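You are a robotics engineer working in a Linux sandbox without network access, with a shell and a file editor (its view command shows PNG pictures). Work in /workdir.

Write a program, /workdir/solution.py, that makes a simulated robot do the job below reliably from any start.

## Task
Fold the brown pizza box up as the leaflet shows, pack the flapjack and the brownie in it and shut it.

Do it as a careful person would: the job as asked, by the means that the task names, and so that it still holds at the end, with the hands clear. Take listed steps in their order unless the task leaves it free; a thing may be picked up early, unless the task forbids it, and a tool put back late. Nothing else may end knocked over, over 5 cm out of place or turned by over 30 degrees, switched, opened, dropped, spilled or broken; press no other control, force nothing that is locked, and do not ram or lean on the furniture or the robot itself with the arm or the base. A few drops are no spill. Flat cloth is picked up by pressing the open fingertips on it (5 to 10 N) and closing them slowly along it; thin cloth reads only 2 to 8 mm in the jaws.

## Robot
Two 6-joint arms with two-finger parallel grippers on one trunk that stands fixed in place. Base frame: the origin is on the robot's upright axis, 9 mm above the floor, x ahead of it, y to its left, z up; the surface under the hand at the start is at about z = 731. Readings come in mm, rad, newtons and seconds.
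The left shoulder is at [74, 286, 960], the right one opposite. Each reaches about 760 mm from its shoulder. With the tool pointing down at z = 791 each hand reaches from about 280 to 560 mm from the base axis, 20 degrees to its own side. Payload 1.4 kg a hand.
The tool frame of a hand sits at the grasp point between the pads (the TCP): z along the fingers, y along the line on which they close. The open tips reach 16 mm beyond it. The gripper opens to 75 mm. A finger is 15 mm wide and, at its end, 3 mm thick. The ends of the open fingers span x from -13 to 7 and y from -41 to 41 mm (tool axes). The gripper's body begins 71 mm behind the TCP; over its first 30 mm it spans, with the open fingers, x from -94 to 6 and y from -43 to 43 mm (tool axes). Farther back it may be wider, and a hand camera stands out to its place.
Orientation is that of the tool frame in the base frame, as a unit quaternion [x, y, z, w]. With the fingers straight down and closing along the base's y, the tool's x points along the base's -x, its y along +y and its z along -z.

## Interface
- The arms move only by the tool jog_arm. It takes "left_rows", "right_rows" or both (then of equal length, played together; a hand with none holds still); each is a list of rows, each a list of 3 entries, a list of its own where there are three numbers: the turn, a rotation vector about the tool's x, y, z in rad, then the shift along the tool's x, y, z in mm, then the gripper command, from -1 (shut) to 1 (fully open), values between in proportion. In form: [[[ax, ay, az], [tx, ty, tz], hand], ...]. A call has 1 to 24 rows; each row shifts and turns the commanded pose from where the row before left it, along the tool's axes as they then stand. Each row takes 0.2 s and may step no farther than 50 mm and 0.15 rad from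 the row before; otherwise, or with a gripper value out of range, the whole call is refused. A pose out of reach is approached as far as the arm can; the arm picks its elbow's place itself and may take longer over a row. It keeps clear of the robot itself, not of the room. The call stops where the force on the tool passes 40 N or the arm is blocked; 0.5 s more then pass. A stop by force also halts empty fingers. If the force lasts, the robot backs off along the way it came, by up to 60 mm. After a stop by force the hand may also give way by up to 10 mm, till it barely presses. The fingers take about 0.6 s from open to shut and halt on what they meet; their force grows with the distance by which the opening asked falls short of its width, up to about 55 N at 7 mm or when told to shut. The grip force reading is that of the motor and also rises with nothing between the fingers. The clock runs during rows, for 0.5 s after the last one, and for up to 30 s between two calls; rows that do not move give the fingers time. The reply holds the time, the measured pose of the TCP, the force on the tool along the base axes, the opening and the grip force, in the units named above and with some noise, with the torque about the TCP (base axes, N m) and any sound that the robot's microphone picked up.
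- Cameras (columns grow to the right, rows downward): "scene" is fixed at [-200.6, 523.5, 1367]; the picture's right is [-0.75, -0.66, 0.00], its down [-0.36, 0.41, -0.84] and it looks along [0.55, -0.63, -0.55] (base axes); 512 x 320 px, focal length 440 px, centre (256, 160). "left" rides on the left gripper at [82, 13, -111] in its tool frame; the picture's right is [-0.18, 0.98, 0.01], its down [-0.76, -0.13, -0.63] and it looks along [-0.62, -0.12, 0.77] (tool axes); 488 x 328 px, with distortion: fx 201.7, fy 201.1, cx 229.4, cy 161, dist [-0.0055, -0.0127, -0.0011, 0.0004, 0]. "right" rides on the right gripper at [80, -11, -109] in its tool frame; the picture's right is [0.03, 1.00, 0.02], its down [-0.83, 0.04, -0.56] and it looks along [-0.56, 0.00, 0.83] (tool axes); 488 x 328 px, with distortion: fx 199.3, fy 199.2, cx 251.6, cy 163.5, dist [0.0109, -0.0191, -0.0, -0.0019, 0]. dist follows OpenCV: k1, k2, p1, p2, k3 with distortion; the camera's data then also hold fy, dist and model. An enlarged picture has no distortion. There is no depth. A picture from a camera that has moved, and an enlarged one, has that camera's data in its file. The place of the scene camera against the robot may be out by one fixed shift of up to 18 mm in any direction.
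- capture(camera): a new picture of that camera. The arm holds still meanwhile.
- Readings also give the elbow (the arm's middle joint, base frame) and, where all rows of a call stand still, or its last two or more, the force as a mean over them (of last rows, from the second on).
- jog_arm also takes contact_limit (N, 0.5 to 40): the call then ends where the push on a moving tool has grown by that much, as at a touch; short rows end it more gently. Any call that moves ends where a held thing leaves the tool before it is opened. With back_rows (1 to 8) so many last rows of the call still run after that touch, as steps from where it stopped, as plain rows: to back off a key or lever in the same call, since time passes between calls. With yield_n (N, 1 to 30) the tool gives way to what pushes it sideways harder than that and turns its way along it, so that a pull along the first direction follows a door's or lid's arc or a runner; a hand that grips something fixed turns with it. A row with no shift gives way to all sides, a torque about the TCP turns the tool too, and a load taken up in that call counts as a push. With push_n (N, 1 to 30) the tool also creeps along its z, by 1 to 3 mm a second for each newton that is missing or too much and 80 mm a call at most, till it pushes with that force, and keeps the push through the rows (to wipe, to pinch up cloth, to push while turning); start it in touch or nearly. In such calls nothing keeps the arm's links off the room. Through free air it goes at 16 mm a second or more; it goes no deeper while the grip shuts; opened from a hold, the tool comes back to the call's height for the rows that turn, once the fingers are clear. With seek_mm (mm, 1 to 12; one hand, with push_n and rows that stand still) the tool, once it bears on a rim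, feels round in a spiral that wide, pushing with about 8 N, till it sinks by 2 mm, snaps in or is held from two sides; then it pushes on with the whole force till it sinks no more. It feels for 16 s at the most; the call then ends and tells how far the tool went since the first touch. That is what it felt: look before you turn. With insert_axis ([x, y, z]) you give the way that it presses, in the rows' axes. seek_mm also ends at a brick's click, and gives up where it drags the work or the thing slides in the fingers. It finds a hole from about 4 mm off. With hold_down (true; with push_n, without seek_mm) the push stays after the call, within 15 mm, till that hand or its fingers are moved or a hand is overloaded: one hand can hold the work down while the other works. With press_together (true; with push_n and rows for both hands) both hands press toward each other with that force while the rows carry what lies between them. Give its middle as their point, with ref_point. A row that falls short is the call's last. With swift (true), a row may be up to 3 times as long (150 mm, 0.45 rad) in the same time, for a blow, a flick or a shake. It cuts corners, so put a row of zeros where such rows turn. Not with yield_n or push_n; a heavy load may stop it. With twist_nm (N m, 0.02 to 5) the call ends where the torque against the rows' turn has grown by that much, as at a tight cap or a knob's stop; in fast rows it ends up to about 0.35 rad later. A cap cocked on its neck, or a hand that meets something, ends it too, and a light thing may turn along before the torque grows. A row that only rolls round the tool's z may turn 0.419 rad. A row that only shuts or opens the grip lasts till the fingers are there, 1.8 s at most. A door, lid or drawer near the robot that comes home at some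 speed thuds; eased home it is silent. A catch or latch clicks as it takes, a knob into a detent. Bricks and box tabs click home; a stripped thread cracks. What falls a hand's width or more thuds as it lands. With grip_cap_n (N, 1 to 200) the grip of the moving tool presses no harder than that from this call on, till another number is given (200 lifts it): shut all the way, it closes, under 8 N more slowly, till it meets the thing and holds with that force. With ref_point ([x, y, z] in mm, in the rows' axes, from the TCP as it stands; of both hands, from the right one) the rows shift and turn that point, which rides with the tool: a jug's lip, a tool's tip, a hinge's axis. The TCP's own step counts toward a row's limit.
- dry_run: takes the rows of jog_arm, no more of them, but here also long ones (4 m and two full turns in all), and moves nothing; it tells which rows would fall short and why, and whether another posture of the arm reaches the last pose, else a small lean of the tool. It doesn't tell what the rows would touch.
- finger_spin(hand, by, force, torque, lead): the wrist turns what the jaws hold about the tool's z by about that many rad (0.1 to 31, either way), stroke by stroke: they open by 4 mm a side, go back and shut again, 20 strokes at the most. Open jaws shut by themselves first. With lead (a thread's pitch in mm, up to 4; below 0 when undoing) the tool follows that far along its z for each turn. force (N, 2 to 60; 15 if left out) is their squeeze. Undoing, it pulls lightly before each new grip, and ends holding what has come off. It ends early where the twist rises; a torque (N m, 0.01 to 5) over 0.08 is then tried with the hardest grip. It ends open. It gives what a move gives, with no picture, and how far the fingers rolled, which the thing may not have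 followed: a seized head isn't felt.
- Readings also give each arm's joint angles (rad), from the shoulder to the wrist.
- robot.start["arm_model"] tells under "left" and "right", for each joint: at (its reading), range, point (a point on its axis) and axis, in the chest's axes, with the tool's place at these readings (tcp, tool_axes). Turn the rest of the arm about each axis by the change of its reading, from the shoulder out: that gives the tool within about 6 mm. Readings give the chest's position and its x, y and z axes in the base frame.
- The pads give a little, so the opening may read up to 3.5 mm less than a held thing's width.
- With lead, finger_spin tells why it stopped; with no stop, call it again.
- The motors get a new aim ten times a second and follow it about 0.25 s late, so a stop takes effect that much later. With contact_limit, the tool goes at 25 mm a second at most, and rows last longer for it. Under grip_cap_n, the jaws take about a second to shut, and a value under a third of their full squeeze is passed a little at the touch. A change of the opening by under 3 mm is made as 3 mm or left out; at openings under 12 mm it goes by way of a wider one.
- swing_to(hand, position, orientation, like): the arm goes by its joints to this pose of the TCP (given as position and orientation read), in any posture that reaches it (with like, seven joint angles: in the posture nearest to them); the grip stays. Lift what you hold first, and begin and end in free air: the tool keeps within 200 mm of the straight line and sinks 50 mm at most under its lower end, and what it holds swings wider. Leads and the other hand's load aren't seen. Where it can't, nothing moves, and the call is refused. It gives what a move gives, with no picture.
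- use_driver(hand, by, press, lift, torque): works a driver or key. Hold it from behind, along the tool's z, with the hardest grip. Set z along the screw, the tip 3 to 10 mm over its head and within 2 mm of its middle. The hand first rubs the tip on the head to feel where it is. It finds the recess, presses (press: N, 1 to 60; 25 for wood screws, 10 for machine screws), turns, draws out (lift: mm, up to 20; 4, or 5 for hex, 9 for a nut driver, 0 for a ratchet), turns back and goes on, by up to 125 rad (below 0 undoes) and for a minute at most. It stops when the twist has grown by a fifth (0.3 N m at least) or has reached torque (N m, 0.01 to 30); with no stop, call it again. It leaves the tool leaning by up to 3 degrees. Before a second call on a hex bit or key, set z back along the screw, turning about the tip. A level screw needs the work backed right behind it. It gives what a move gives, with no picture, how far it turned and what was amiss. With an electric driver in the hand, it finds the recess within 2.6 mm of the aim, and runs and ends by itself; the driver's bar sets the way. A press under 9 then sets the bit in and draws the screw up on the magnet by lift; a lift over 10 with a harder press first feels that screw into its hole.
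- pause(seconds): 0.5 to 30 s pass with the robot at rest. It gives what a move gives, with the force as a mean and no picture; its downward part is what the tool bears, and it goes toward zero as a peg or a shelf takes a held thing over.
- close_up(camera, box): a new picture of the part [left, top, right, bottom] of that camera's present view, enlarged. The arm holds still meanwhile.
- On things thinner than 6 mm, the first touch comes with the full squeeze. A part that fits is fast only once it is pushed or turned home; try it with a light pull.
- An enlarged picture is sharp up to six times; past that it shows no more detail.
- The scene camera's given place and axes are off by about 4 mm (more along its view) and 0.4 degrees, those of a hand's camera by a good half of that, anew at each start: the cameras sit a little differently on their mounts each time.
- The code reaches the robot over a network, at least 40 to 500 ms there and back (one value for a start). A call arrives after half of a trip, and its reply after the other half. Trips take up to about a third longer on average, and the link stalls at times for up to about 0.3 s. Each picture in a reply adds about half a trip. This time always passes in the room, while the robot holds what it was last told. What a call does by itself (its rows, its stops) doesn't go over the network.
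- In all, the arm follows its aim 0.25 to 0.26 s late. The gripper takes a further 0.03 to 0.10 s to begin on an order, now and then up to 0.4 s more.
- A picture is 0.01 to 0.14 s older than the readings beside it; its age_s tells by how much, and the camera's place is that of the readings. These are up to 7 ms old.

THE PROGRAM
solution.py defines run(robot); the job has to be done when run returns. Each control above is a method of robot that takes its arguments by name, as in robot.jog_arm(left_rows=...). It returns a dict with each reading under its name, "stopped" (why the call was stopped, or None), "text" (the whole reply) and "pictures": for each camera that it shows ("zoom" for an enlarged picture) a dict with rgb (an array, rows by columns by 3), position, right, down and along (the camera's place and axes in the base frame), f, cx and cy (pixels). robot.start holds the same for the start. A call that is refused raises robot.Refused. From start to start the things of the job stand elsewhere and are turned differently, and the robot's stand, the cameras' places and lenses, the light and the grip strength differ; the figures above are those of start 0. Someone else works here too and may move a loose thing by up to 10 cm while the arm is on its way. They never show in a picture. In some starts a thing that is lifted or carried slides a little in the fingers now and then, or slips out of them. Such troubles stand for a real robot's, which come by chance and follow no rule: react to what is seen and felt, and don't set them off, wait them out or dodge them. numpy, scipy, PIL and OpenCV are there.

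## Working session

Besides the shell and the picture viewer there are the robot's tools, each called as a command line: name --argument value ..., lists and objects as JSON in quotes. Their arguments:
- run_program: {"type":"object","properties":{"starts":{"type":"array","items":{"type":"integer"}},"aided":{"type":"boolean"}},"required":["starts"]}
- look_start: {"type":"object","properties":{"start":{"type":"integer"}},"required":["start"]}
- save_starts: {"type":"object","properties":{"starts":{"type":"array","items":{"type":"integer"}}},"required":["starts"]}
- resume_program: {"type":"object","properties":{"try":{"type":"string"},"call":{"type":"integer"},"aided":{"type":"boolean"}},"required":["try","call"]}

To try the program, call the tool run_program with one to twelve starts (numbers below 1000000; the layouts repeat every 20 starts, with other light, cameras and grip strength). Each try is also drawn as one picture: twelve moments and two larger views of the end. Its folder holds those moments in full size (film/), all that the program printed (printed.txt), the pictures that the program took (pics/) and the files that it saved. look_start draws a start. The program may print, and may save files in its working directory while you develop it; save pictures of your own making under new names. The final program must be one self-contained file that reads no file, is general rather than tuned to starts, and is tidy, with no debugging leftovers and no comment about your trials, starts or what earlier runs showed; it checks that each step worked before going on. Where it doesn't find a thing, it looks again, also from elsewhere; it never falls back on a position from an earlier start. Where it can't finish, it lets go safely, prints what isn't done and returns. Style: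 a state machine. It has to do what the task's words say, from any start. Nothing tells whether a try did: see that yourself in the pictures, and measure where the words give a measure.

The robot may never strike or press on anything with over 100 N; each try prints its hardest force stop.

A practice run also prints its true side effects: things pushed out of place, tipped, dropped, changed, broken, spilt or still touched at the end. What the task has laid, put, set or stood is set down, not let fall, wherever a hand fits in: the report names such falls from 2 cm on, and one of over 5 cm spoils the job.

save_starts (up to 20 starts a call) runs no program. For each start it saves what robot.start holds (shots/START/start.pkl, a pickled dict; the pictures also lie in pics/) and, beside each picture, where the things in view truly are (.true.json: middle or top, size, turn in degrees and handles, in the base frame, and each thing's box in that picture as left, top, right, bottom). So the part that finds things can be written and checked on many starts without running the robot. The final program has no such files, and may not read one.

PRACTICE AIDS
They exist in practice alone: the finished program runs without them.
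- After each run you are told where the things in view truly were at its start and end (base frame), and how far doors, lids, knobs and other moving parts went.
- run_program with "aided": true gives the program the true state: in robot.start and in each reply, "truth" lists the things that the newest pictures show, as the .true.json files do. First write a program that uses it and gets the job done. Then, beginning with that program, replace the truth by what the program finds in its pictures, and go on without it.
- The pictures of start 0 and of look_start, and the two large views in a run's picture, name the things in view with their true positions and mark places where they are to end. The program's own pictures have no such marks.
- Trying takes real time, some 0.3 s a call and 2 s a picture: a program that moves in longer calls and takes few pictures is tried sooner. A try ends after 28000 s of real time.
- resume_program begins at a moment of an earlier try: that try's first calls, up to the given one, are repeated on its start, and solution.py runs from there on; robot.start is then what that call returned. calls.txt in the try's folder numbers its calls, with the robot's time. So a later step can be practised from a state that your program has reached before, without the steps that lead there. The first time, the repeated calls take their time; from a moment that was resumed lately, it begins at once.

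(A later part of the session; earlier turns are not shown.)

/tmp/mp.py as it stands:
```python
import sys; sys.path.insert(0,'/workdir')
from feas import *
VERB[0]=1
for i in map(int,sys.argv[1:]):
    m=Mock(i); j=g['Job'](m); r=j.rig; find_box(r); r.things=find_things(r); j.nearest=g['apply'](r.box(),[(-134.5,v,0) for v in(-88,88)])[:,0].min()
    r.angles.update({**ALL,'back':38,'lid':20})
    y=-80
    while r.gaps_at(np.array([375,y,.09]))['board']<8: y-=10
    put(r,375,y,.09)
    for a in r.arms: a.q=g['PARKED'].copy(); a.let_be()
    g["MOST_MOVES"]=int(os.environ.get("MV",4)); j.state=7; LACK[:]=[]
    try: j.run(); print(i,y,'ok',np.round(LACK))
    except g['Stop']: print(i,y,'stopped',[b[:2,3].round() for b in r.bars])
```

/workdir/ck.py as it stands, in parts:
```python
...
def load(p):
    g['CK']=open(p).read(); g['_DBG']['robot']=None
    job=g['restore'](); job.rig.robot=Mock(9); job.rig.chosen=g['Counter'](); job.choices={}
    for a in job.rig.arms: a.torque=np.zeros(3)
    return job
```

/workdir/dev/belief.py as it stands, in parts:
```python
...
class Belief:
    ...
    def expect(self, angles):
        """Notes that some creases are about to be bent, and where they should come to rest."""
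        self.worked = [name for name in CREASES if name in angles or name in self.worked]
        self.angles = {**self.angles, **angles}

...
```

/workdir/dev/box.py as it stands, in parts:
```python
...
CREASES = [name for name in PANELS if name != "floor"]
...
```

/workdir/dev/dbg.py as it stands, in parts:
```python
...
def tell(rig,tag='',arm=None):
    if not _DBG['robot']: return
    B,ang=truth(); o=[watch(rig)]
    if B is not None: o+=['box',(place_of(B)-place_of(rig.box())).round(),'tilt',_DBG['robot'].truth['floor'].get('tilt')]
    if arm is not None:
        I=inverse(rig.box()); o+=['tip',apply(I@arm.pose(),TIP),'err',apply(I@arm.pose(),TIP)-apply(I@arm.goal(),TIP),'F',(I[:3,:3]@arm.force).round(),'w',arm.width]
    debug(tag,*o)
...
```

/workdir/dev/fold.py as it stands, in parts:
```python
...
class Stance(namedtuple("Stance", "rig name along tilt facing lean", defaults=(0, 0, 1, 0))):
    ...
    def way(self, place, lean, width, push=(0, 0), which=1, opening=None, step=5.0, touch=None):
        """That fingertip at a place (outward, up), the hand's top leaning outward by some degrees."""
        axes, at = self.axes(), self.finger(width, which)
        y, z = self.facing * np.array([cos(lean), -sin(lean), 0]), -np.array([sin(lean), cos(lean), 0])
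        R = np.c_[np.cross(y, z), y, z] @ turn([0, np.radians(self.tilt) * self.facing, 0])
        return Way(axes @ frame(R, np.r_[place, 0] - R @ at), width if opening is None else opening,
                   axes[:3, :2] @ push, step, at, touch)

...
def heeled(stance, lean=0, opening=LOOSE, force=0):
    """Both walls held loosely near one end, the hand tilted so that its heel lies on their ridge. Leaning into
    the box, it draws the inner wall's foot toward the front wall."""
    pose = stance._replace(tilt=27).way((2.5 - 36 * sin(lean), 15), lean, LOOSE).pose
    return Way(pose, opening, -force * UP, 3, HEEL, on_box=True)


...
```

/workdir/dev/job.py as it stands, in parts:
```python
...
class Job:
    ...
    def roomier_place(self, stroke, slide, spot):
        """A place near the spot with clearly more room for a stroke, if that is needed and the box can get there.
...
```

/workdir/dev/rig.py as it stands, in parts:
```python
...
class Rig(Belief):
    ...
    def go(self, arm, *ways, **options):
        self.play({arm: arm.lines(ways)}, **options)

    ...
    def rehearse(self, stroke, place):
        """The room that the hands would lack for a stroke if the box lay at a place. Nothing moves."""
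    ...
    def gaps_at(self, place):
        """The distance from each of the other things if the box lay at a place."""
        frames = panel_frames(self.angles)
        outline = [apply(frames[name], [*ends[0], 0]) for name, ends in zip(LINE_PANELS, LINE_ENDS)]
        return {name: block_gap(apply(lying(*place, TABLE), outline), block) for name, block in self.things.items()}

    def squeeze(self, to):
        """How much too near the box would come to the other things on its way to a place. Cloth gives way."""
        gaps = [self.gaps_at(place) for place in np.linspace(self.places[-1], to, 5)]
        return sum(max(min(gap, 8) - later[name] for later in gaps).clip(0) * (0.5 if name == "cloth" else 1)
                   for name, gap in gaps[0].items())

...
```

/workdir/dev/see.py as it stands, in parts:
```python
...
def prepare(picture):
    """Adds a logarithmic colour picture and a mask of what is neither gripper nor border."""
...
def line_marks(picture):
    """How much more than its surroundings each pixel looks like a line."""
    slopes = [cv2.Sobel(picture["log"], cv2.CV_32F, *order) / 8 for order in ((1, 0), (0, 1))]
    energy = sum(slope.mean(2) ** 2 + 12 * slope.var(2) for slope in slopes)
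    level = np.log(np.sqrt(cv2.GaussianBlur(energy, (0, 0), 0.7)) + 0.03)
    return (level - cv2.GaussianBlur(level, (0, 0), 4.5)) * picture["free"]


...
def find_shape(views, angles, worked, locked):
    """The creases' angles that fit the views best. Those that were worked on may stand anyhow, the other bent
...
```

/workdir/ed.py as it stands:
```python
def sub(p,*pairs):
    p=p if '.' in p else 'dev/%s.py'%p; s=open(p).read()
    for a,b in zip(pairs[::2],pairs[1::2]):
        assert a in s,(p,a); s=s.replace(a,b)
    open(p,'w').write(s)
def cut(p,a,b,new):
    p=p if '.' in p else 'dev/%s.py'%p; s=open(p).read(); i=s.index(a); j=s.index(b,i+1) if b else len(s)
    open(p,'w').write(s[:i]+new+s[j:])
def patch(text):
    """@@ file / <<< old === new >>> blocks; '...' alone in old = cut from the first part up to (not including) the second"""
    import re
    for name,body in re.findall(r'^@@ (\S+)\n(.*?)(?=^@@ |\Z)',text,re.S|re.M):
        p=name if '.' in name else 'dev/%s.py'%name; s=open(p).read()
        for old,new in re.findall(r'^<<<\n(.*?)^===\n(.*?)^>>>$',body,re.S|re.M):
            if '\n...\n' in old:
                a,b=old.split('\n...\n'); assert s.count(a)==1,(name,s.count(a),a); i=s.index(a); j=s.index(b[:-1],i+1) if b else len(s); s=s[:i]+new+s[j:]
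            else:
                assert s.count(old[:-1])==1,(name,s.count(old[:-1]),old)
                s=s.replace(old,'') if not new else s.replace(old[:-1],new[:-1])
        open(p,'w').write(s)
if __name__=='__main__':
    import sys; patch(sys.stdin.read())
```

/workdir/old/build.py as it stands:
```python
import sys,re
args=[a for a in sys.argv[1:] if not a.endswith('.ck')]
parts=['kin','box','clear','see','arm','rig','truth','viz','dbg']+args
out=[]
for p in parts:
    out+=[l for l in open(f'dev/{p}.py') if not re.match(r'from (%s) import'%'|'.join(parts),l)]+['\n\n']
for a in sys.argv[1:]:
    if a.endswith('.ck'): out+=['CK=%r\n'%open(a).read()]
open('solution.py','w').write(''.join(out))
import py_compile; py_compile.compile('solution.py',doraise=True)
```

```bash
cd /workdir && for s in 26 28 31 34 37 40 45 49 52; do echo -n "$s: "; grep "\] pinched\|\] F [0-9]\|sound" runs/070_start$s/debug.txt | awk '/pinched/{printf "P(%s,%s,%s) ",$3,$4,$5} / F [0-9]/&&$2=="F"{printf "%s/%s(%s,%s) ",$3,$4,$6,$7} /sound/{printf "%s%s ",$4,$5}'; echo; done; grep -h "sound" runs/070*/debug.txt | cut -d' ' -f4- | sort | uniq -c; for s in 28 49 ; do sed -n '/== inner_wall 1/,/== lid_edges 1/p' runs/070_start$s/debug.txt | grep "seen\|place\|unrolled\|straight\|\] ear" | cut -c1-170; done; grep -h "bent wing" -A8 runs/070*/debug.txt | grep "bent\|seen" | grep -o "bent wing. [0-9]*\|wing. [0-9]*([0-9]*)" | tr '\n' ' ' | sed 's/bent/\n/g' | awk '{printf "%s>%s ",$2,$NF}'
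```

```text
26: P(90,40,124) 21/-3(69,108) 21/-8(69,108) 21/-4(74,107) click,click 21/0(83,96) 
28: P(90,36,124) 21/-3(53,120) 21/-8(63,117) 21/-4(72,109) click,click 21/0(82,97) 
31: P(90,51,120) 21/-3(69,108) 21/-8(69,108) 21/-4(71,109) click,click 21/0(81,98) 
34: P(90,34,125) 21/-3(49,121) 21/-8(69,108) 21/-4(73,107) click,click 21/0(82,97) 
37: P(90,38,124) click,click 21/-3(82,98) 
40: P(90,53,118) 21/-3(70,107) 21/-8(69,108) 21/-4(70,110) click,click 21/0(82,97) 
45: P(90,38,124) 21/-3(69,108) 21/-8(69,109) click,click 21/-4(82,99) 
49: P(90,33,124) 21/-3(50,120) 21/-8(69,109) 21/-4(74,106) click,click 21/0(82,97) 
52: P(90,38,124) 21/-3(69,104) 21/-8(69,105) 21/-4(71,109) click,click 21/0(83,96) 
     11 click, click
[763] straight side+ 91
[774] seen [ 369. -188.    7.] front 63(49) top 40(6) inner 8(40) side+ 79(82)
[774] ! place roll_and_lock [ 369. -188.    7.] [ 370. -100.    8.] 0.5 2
[815] seen [ 366. -107.    8.] front 63(48) top 39(6) inner 8(40) side+ 80(82)
[848] seen [ 364. -107.    8.] front 38(48) top 87(6) inner 63(39)
[861] unrolled 14 3 29 82 79 84 84
[875] seen [ 366. -107.    8.] front 28(28) top 21(3) inner 13(30)
[922] seen [ 367. -107.    7.] front 47(50) top 42(6) inner 8(42)
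[1001] seen [ 364. -102.    9.] front 90(90) top 90(82) inner 90(97) side+ 90(89) front ear+ 90(90) side- 90(89)
[711] straight side- 92
[722] seen [ 382. -161.   -1.] front 50(48) top 42(7) inner 9(39) front ear+ 89(79) side- 86(85) front ear- 92(84) back ear- 77(84)
[747] straight side+ 92
[760] seen [ 380. -166.   -0.] top 50(7) inner 11(39) side+ 81(82) front ear+ 78(79) front ear- 82(84) back ear- 84(84)
[760] ! place roll_and_lock [ 380. -166.   -0.] [ 370. -100.    4.] 0.3 2
[801] seen [ 369. -101.    4.] front 36(46) top 38(7) inner 11(39) side+ 80(82)
[850] seen [ 369. -102.    5.] front 49(52) top 40(7) inner 4(41) front ear- 91(84)
[937] seen [ 369. -100.    5.] front 90(90) top 90(82) inner 90(97) side+ 90(89) front ear+ 90(90) side- 90(89)
> 159>95(100) 165>101(99) 155>94(95) 166>99(100) 161>96(97) 159>100(96) 170>101(102) 167>103(101) 169>101(102) 163>99(98) 154>91(94) 159>97(96) 170>95(103) 152>92(92) 166>103(101) 160>96(96) 75>50(49) 166>100(101) 162>96(98) 161>100(97) 164>96(99) 168>104(102) 163>98(98) 160>99(97) 
```

```bash
cd /workdir && python3 ed.py <<'E'
@@ see
<<<
    """The creases' angles that fit the views best. Those that were worked on may stand anyhow, the other bent
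    ones near where they stood. Many shapes are kept as long as panels farther out are unknown."""
===
    """The creases' angles that fit the views best. Those that were worked on may stand anyhow, the other bent
    ones near where they stood; the wall's top is too narrow to tell. Many shapes are kept as long as panels
    farther out are unknown."""
>>>
<<<
    shapes, unknown = [angles], [name for name in CREASES if name in worked]
    for name in unknown + [name for name in CREASES if name in worked or angles[name] and name not in locked]:
===
    free = [name for name in CREASES if (name in worked or angles[name] and name not in locked) and name != "top"]
    shapes, unknown = [angles], [name for name in free if name in worked]
    for name in unknown + free:
>>>
@@ fold
<<<
    rig.expect({"front": 55, "top": 24, "inner": 22})
===
    rig.expect({"front": 50, "top": 7, "inner": 39})
>>>
<<<
    rig.expect({"front": 12, "top": 10, "inner": 22})
===
    rig.expect({"front": 20, "top": 4, "inner": 30})
>>>
<<<
    rig.expect({"front": 52, "top": 33, "inner": 70})
===
    rig.expect({"front": 50, "top": 18, "inner": 75})
>>>
<<<
        rig.go(arm, heeled(stance), holding, stance.way((10, 20), 0, 28), rest=3)
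===
        rig.go(arm, heeled(stance, force=28), rest=4)
        tell(rig, 'F 28 9', arm)  #DEV
        rig.go(arm, heeled(stance), holding, stance.way((10, 20), 0, 28), rest=3)
>>>
<<<
    for force in (5, 8):
===
    for force in (5, 8, 10):
>>>
@@ job
<<<
name, 88, (163, 168), (10, 60))
===
name, 89, (158, 161, 168), (10, 20, 60))
>>>
<<<
rig.angles["lid"] - 182) < 6:
===
rig.angles["lid"] - 182) < 4.5:
>>>
E
cat > /tmp/sh2.py <<'E'
import sys,glob; sys.path.insert(0,'/workdir/dev')
from pack import *
import pickle
k=int(sys.argv[1])
for d in sorted(glob.glob('runs/070_*'))[k::2]:
    o=[]
    for f in sorted(glob.glob(d+'/rec*.pkl'))[:8]:
        for r in pickle.load(open(f,'rb')):
            if r['kind']=='shape' and 3<r['ang'].get('inner',0) and r['ang'].get('front',0)<80 and len(o)<5:
                V=[(P,line_marks(P),c) for P,c in ((prepare(p),c) for p,c in r['views'])]; t=r['ang']
                a={**r['found'],**(dict(front=50,top=7,inner=39) if t['front']>20 else dict(front=0,top=0,inner=18))}
                s=find_shape(V,a,r['worked'],{n:0 for n in CREASES if n not in('front','inner')})
                o.append('%.0f,%.0f,%.0f: %+.0f %+.0f (%+.0f %+.0f)'%(t['front'],t['top'],t['inner'],s['front']-t['front'],s['top']+s['inner']-t['top']-t['inner'],r['found']['front']-t['front'],r['found']['top']+r['found']['inner']-t['top']-t['inner']))
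    print(d[-2:],' | '.join(o),flush=True)
E
export OMP_NUM_THREADS=1; python3 /tmp/sh2.py 0 & python3 /tmp/sh2.py 1; wait
```

```text
28 -0,1,4: +0 +2 (+0 +2) | -0,1,15: +0 -1 (+0 -1) | 50,6,40: -3 -27 (-3 +2) | 49,6,40: -2 +0 (+14 +3) | 48,6,40: +6 +0 (+15 +1)
26 -1,4,10: +1 -2 (+1 -2) | -0,5,19: +0 -2 (+0 -2) | 50,8,39: -1 +1 (-6 +4) | 49,8,39: +5 -1 (-2 +4) | 48,8,39: +4 -1 (-2 +3)
30 -0,-0,14: +0 +2 (+0 +2) | 52,12,30: +1 -2 (-1 -1) | 51,12,30: +0 +6 (-1 -1)
31 -1,5,10: +1 +0 (+1 +0) | 53,20,24: +0 -2 (-2 -2) | 52,19,24: +3 +3 (+2 -0) | 51,19,24: +2 +1 (+18 -0) | 51,19,24: -1 +1 (-3 -0)
34 -0,0,8: +0 +1 (+0 +1) | -0,0,22: +0 +0 (+0 +0) | -0,1,22: +0 +2 (+0 +2) | 50,4,38: -1 +5 (-5 +6) | 49,4,38: -9 +17 (-4 +7)
38 
37 0,-0,15: +0 -1 (+0 -1) | 52,8,34: -0 +4 (-5 +6) | 50,8,33: -14 +21 (-6 +6) | 50,8,33: +2 +3 (-4 +5)
40 -0,3,9: +0 +1 (+0 +1) | 53,24,18: -2 +6 (-2 +1) | 52,24,18: +2 +3 (+1 +1)
43 -1,-2,12: +1 -1 (+1 -1) | -0,-0,23: +0 -0 (+0 -0) | 0,-0,23: +0 -5 (+0 -0) | 50,2,41: -1 +2 (-4 +2) | 49,1,41: +1 +4 (-3 +2)
49 -0,3,8: +0 -4 (+0 -4) | -1,3,13: +1 +0 (+1 +0) | 49,7,39: -4 +6 (-7 +6) | 48,7,39: +7 +3 (+2 +5) | 47,7,39: +1 -0 (+1 +15)
45 -1,2,8: +1 -1 (+1 -1) | -1,2,14: +1 +0 (+1 +0) | 50,6,37: -1 +6 (-6 +8) | 49,6,37: -5 +1 (+10 +8) | 48,6,37: -0 +1 (-7 +7)
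52 0,1,18: -0 +0 (-0 +0) | 51,2,42: +0 -1 (-3 +1) | 50,1,42: -7 +12 (+0 +4) | 49,1,42: +2 +1 (-2 +5)
```

```bash
cd /workdir && wc -l dev/*.py && export OMP_NUM_THREADS=1 && (timeout 280 python3 mock.py 9 2>&1 | tail -15)
```

```text
   156 dev/arm.py
    93 dev/belief.py
    90 dev/box.py
    60 dev/clear.py
   117 dev/dbg.py
   495 dev/fold.py
   217 dev/job.py
   138 dev/kin.py
   233 dev/look.py
   122 dev/pack.py
   305 dev/rig.py
   306 dev/see.py
    20 dev/truth.py
    14 dev/viz.py
  2366 total
close: hands 69 trunk 29 margin 0.18 ['sides', '<genexpr>', 'stands', 'work', 'bend_over', 'go']
[0] ! place tuck_ear [ 367. -165.   -7.] [ 380. -160.    4.] 0.6 2 ['work']
[0] ! place roll_and_lock [ 380. -160.    4.] [370. -80.   4.] 0.9 2 ['work']
close: hands 522 trunk 28 margin 0.22 ['lid_edges', '<genexpr>', 'stands', 'pry', 'work', 'pry_up', 'pry_up', 'go']
The box is folded, packed and shut.
9 ok 1550.0 s
```

```bash
cd /workdir && export OMP_NUM_THREADS=1 && (timeout 280 python3 mock.py 18 2>&1 | tail -15); timeout 250 python3 /tmp/mp.py 9 2>&1 | tail
```

```text
[0] ! place pry_up [ 278. -179.  -17.] [ 380. -180.    4.] 0.9 2 ['<genexpr>', 'stands', 'pry', 'work']
[0] ! place pry_up [ 379. -179.    4.] [ 380. -220.    0.] 1.2 7 ['pry', 'work']
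[0] ! place roll_and_lock [ 379. -218.    0.] [ 370. -100.    4.] 2.1 2 ['work']
close: hands 530 trunk 27 margin 0.22 ['lid_edges', '<genexpr>', 'stands', 'pry', 'work', 'pry_up', 'pry_up', 'go']
The box is folded, packed and shut.
18 ok 1562.2 s
The box is folded, packed and shut.
9 -80 ok [1. 0. 0.]
```

```bash
cd /workdir && cat dev/job.py && cat ck.py
```

```text
from fold import *  #DEV
from pack import *  #DEV
from collections import Counter
from functools import partial

MOST_TURNS = 24
EASY_MOVES = 4

# Where the box's floor (x, y, yaw) leaves the hands most room for each kind of work, and what is far from there.
FLAT_SPOT, WALLS_SPOT, LID_SPOT, PACK_SPOT = (350, -170, 0), (378, -160, 0.05), (372, -80, 0.09), (355, -60, 0.05)
FAR = np.array([15, 50, 0.1])

# For each panel that is bent over: where along it a hand may work, and where the other one may hold.
GRIPS = {
    "side+": ((-30, -55), [(-45, 60)]),
    "side-": ((-30, -55), [(25, 60), (0, 75)]),
    "wing+": ((25, 0), [(-45, -195), (-45, -175)]),
    "wing-": ((25, 0, -20), [(35, -180), (15, -170)]),
    "flap": ((0, 25), [(-35, -200), (-35, -185)]),
}


class Job:
    """The state machine. A state goes by what was last measured: it gives True if its step is done, and otherwise
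    makes one stroke toward that and measures again."""

    def __init__(self, robot):
        self.rig = Rig(robot)
        self.nearest, self.strokes, self.choices = None, Counter(), {}
        self.state, self.turns, self.upset = 0, 0, False

    STATES = (
        ("survey", "find the box and the board"),
        ("sides", "fold up the sides"),
        ("ears", "fold in the ears"),
        ("front_wall", "fold up the front wall"),
        ("inner_wall", "roll in the inner wall and lock its tabs"),
        ("lid_edges", "fold up the lid's wings and flap"),
        ("back_wall", "fold up the back wall"),
        ("pack", "pack the flapjack and the brownie"),
        ("shut", "shut the lid"),
    )

    def run(self):
        while self.state < len(self.STATES) and self.turns < MOST_TURNS:
            self.turns += 1
            turn_begins(self)  #DEV
            try:
                if self.upset:
                    self.recover()
                if getattr(self, self.STATES[self.state][0])():
                    self.state, self.turns = self.state + 1, 0
                    stage_done(self)  #DEV
            except (Trouble, self.rig.robot.Refused) as trouble:
                troubled(trouble)  #DEV
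                print("While trying to %s: %s" % (self.STATES[self.state][1], trouble))
                self.upset = True
        self.finish()

    def recover(self):
        for arm in self.rig.arms:
            self.rig.back_out(arm)
        if self.state:
            inspect(self.rig, self.rig.right)
        self.upset = False

    def finish(self):
        for move, arm in product((self.rig.back_out, self.rig.park)[not self.upset:], self.rig.arms):
            try:
                move(arm)
            except (Trouble, self.rig.robot.Refused) as trouble:
                print("While clearing the hands: %s" % trouble)
        undone = [words for _, words in self.STATES[self.state:]]
        print("Not done: %s." % "; ".join(undone) if undone else "The box is folded, packed and shut.")

    # Helpers of the states

    def roomier_place(self, stroke, slide, spot):
        """A place near the spot with clearly more room for a stroke, if that is needed and the box can get there.
        Its floor never comes much nearer to the table's edge than the blank lay."""
        rig, here = self.rig, self.rig.places[-1]
        worth = 3 if self.strokes["move", self.state] < EASY_MOVES else 9
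        best, least, tried = None, rig.rehearse(stroke, here) - worth, [here]
        yaws = np.radians(np.arange(-24, 17, 4)) if slide is carry_box else here[2:]
        places = np.array(list(product(range(300, 421, 10), range(-260, -39, 20), yaws)))
        for place in places[np.linalg.norm((places - spot) / FAR, axis=1).argsort()]:
            if least < (2 if best is None else 3) or len(tried) > 30:
                break
            new = np.linalg.norm((place - tried) / FAR, axis=1).min() > 0.9
            if new and place[0] > self.nearest + 55 and rig.squeeze(place) < min(least - 1, 8):
                tried.append(place)
                lack = rig.rehearse(stroke, place) + rig.squeeze(place)
                if lack < least and rig.rehearse(partial(slide, rig, place), here) < 8:
                    best, least = place, lack
        if len(tried) > 1: debug("! place", stroke.func.__name__, place_of(rig.box()).round(), None if best is None else best * [1, 1, 57.3], round(least, 1), len(tried))  #DEV
        return best

    def work(self, spot, looker, stroke, *arguments):
        """Makes a stroke and measures what it did. Where the hands lack room for it, the box is moved instead."""
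        rig, kind, stroke = self.rig, (stroke, *arguments[:1]), partial(stroke, self.rig, *arguments)
        rig.chosen = self.choices.setdefault(kind, Counter())
        slide = carry_box if rig.angles["side+"] > 60 else drag_box
        place = self.roomier_place(stroke, slide, spot)
        if place is None:
            self.strokes[kind] += 1
            stroke()
        else:
            self.strokes["move", self.state] += 1
            slide(rig, place)
        inspect(rig, looker if place is None else rig.right)

    def pry(self, spot, name, to_angle):
        self.work(spot, self.rig.right, pry_up, name, to_angle)

    def stands(self, spot, name, least, angles, dwells):
        """Gives whether a panel rests at least this steeply, and else bends it, farther and longer each time."""
        rig, bends = self.rig, self.strokes[bend_over, name]
        if rig.angles[name] >= least - 2 * np.clip(bends - 1, 0, 4):
            return True
        if rig.angles[name] < 10:
            self.pry(spot, name, 42)
        else:
            nth = min(bends, len(angles) - 1) if rig.angles[name] > 0.6 * least else 0
            self.work(spot, rig.right, bend_over, name, *GRIPS[name], angles[nth], dwells[nth])
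        return False

    # States

    def survey(self):
        rig = self.rig
        find_box(rig)
        calibrate(rig, rig.right)
        calibrate(rig, rig.left)
        rig.things = find_things(rig)
        self.nearest = apply(rig.box(), [(-SIDE_END, v, 0) for v in (-EAR_V, EAR_V)])[:, 0].min()
        return True

    def sides(self):
        rig, here = self.rig, self.rig.places[-1]
        if rig.gaps_at(here).get("cloth", np.inf) < -4 and rig.angles["side+"] < 10 and self.turns < 4:
            drag_box(rig, here - 42 * rig.box()[:3, 0])
            inspect(rig, rig.right)
            return False
        return all(self.stands(spot, name, 76, (147, 150), (60, 150))
                   for spot, name in ((FLAT_SPOT, "side+"), (WALLS_SPOT, "side-")))

    def ears(self):
        rig = self.rig
        for name in ("back ear+", "back ear-", "front ear+", "front ear-"):
            if rig.angles[name] < 66:
                arm = rig.right if "back" in name else rig.left
                self.work(WALLS_SPOT, arm, tuck_ear, name, arm, min(146 + 7 * self.strokes[tuck_ear, name], 160))
                return False
        return True

    def front_wall(self):
        rig = self.rig
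        if rig.angles["front"] > 38:
            return True
        if Stance(rig, "front").on_edge(front_shape(rig), 0)[1] < 10:
            self.pry(WALLS_SPOT, "inner", 52)
        else:
            self.work(WALLS_SPOT, rig.left, raise_front)
        return False

    def inner_wall(self):
        rig = self.rig
        if rig.angles["front"] > 72 and sum(front_shape(rig)) > 230:
            rig.lock(LOCKED)
            return True
        if sum(front_shape(rig)[1:]) > 80:
            self.work(LID_SPOT, rig.left, unroll_front)
            return False
        if not (self.ears() and self.front_wall()):
            return False
        for name in ("side+", "side-"):
            if rig.angles[name] < 78 and self.strokes[straighten, name] <= self.strokes[roll_and_lock,]:
                self.work(LID_SPOT, rig.right, straighten, name)
                return False
        self.work(LID_SPOT, rig.left, roll_and_lock)
        return False

    def lid_edges(self):
        return (all(self.stands(LID_SPOT, name, 89, (158, 161, 168), (10, 20, 60)) for name in ("wing+", "wing-"))
                and self.stands(LID_SPOT, "flap", 50, (120, 132, 144), (0, 0, 0)))

    def back_wall(self):
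        rig = self.rig
        if rig.angles["back"] > 22:
            return True
        self.work(LID_SPOT, rig.left, lift_lid if lid_end(rig)[1] < 30 else raise_back)
        return False

    def pack(self):
        rig = self.rig
        packed = sum(self.strokes[pack_bar, slot] for slot in SLOTS)
        rig.things["board"] = find_board(rig)
        bars, slack = find_bars(rig, packed), 9 + 2 * max(packed - 2, 0)
        loose = [bar for bar in bars if not any(lies_in(rig, bar, slot, slack) for slot in SLOTS)]
        if not loose:
            return True
        other = bars[1] if loose[0] is bars[0] else bars[0]
        free = max(SLOTS, key=lambda slot: np.linalg.norm(apply(rig.box(), (slot, 0, 0)) - other[:3, 3]))
        self.work(PACK_SPOT, rig.left, pack_bar, free, loose[0])
        return False

    def shut(self):
        rig = self.rig
        if rig.angles["back"] > 75 and abs(rig.angles["back"] + rig.angles["lid"] - 182) < 4.5:
            return True
        if self.back_wall():
            self.work(LID_SPOT, rig.left, shut_lid)
        return False


def run(robot):
    Job(robot).run()
"""load(path) -> job from a checkpoint, with the mock's physics"""
from mock import *
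def load(p):
    g['CK']=open(p).read(); g['_DBG']['robot']=None
    job=g['restore'](); job.rig.robot=Mock(9); job.rig.chosen=g['Counter'](); job.choices={}
    for a in job.rig.arms: a.torque=np.zeros(3)
    return job
```

```bash
cd /workdir && export OMP_NUM_THREADS=1 && ls runs/070_start38/*.ck | tail -20; cat > /tmp/c38.py <<'E'
import sys; sys.path.insert(0,'/workdir')
from ck import *
import time
job=load('runs/070_start38/sides_275.ck')
rig=job.rig
print(rig.places[-1]*[1,1,57.3], rig.angles, rig.gaps_at(rig.places[-1]))
st=g['partial'](g['pry_up'],rig,'side-',42) if rig.angles['side-']<10 else g['partial'](g['bend_over'],rig,'side-',*g['GRIPS']['side-'],147,60)
t=time.time()
print(rig.rehearse(st,rig.places[-1]))
p=job.roomier_place(st,g['carry_box'],g['WALLS_SPOT'])
print(p, time.time()-t)
if p is not None: print(rig.rehearse(st,p), rig.squeeze(p))
E
python3 /tmp/c38.py
```

```text
runs/070_start38/sides_117.ck
runs/070_start38/sides_170.ck
runs/070_start38/sides_203.ck
runs/070_start38/sides_230.ck
runs/070_start38/sides_275.ck
runs/070_start38/sides_285.ck
runs/070_start38/sides_295.ck
runs/070_start38/sides_305.ck
runs/070_start38/sides_315.ck
runs/070_start38/sides_325.ck
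runs/070_start38/sides_335.ck
runs/070_start38/sides_345.ck
runs/070_start38/sides_355.ck
runs/070_start38/sides_78.ck
[ 346.5 -180.   -11.6] {'front': 0.0, 'top': 0.0, 'inner': 0.0, 'back': 0.0, 'lid': 0.0, 'flap': 0.0, 'side+': np.float64(83.62958658702928), 'front ear+': 0.0, 'back ear+': 0.0, 'wing+': 0.0, 'side-': np.float64(14.397186342054848), 'front ear-': 0.0, 'back ear-': 0.0, 'wing-': 0.0} {'cloth': np.float64(12.044648024918397), 'leaflet': np.float64(60.89226100120973), 'board': np.float64(17.657507618012446)}
17.0
[0] ! place bend_over [ 347. -180.  -12.] [ 360. -200.   -4.] 4.7 31 []
[ 360.  -200.    -0.1] 27.985966682434082
2.4944444444444445 2.167560054002763
```

```bash
cd /workdir && python3 build.py turns=18 troubles=12 wall=5400 && cp -r dev old/dev15
```

```text
(no output)
```

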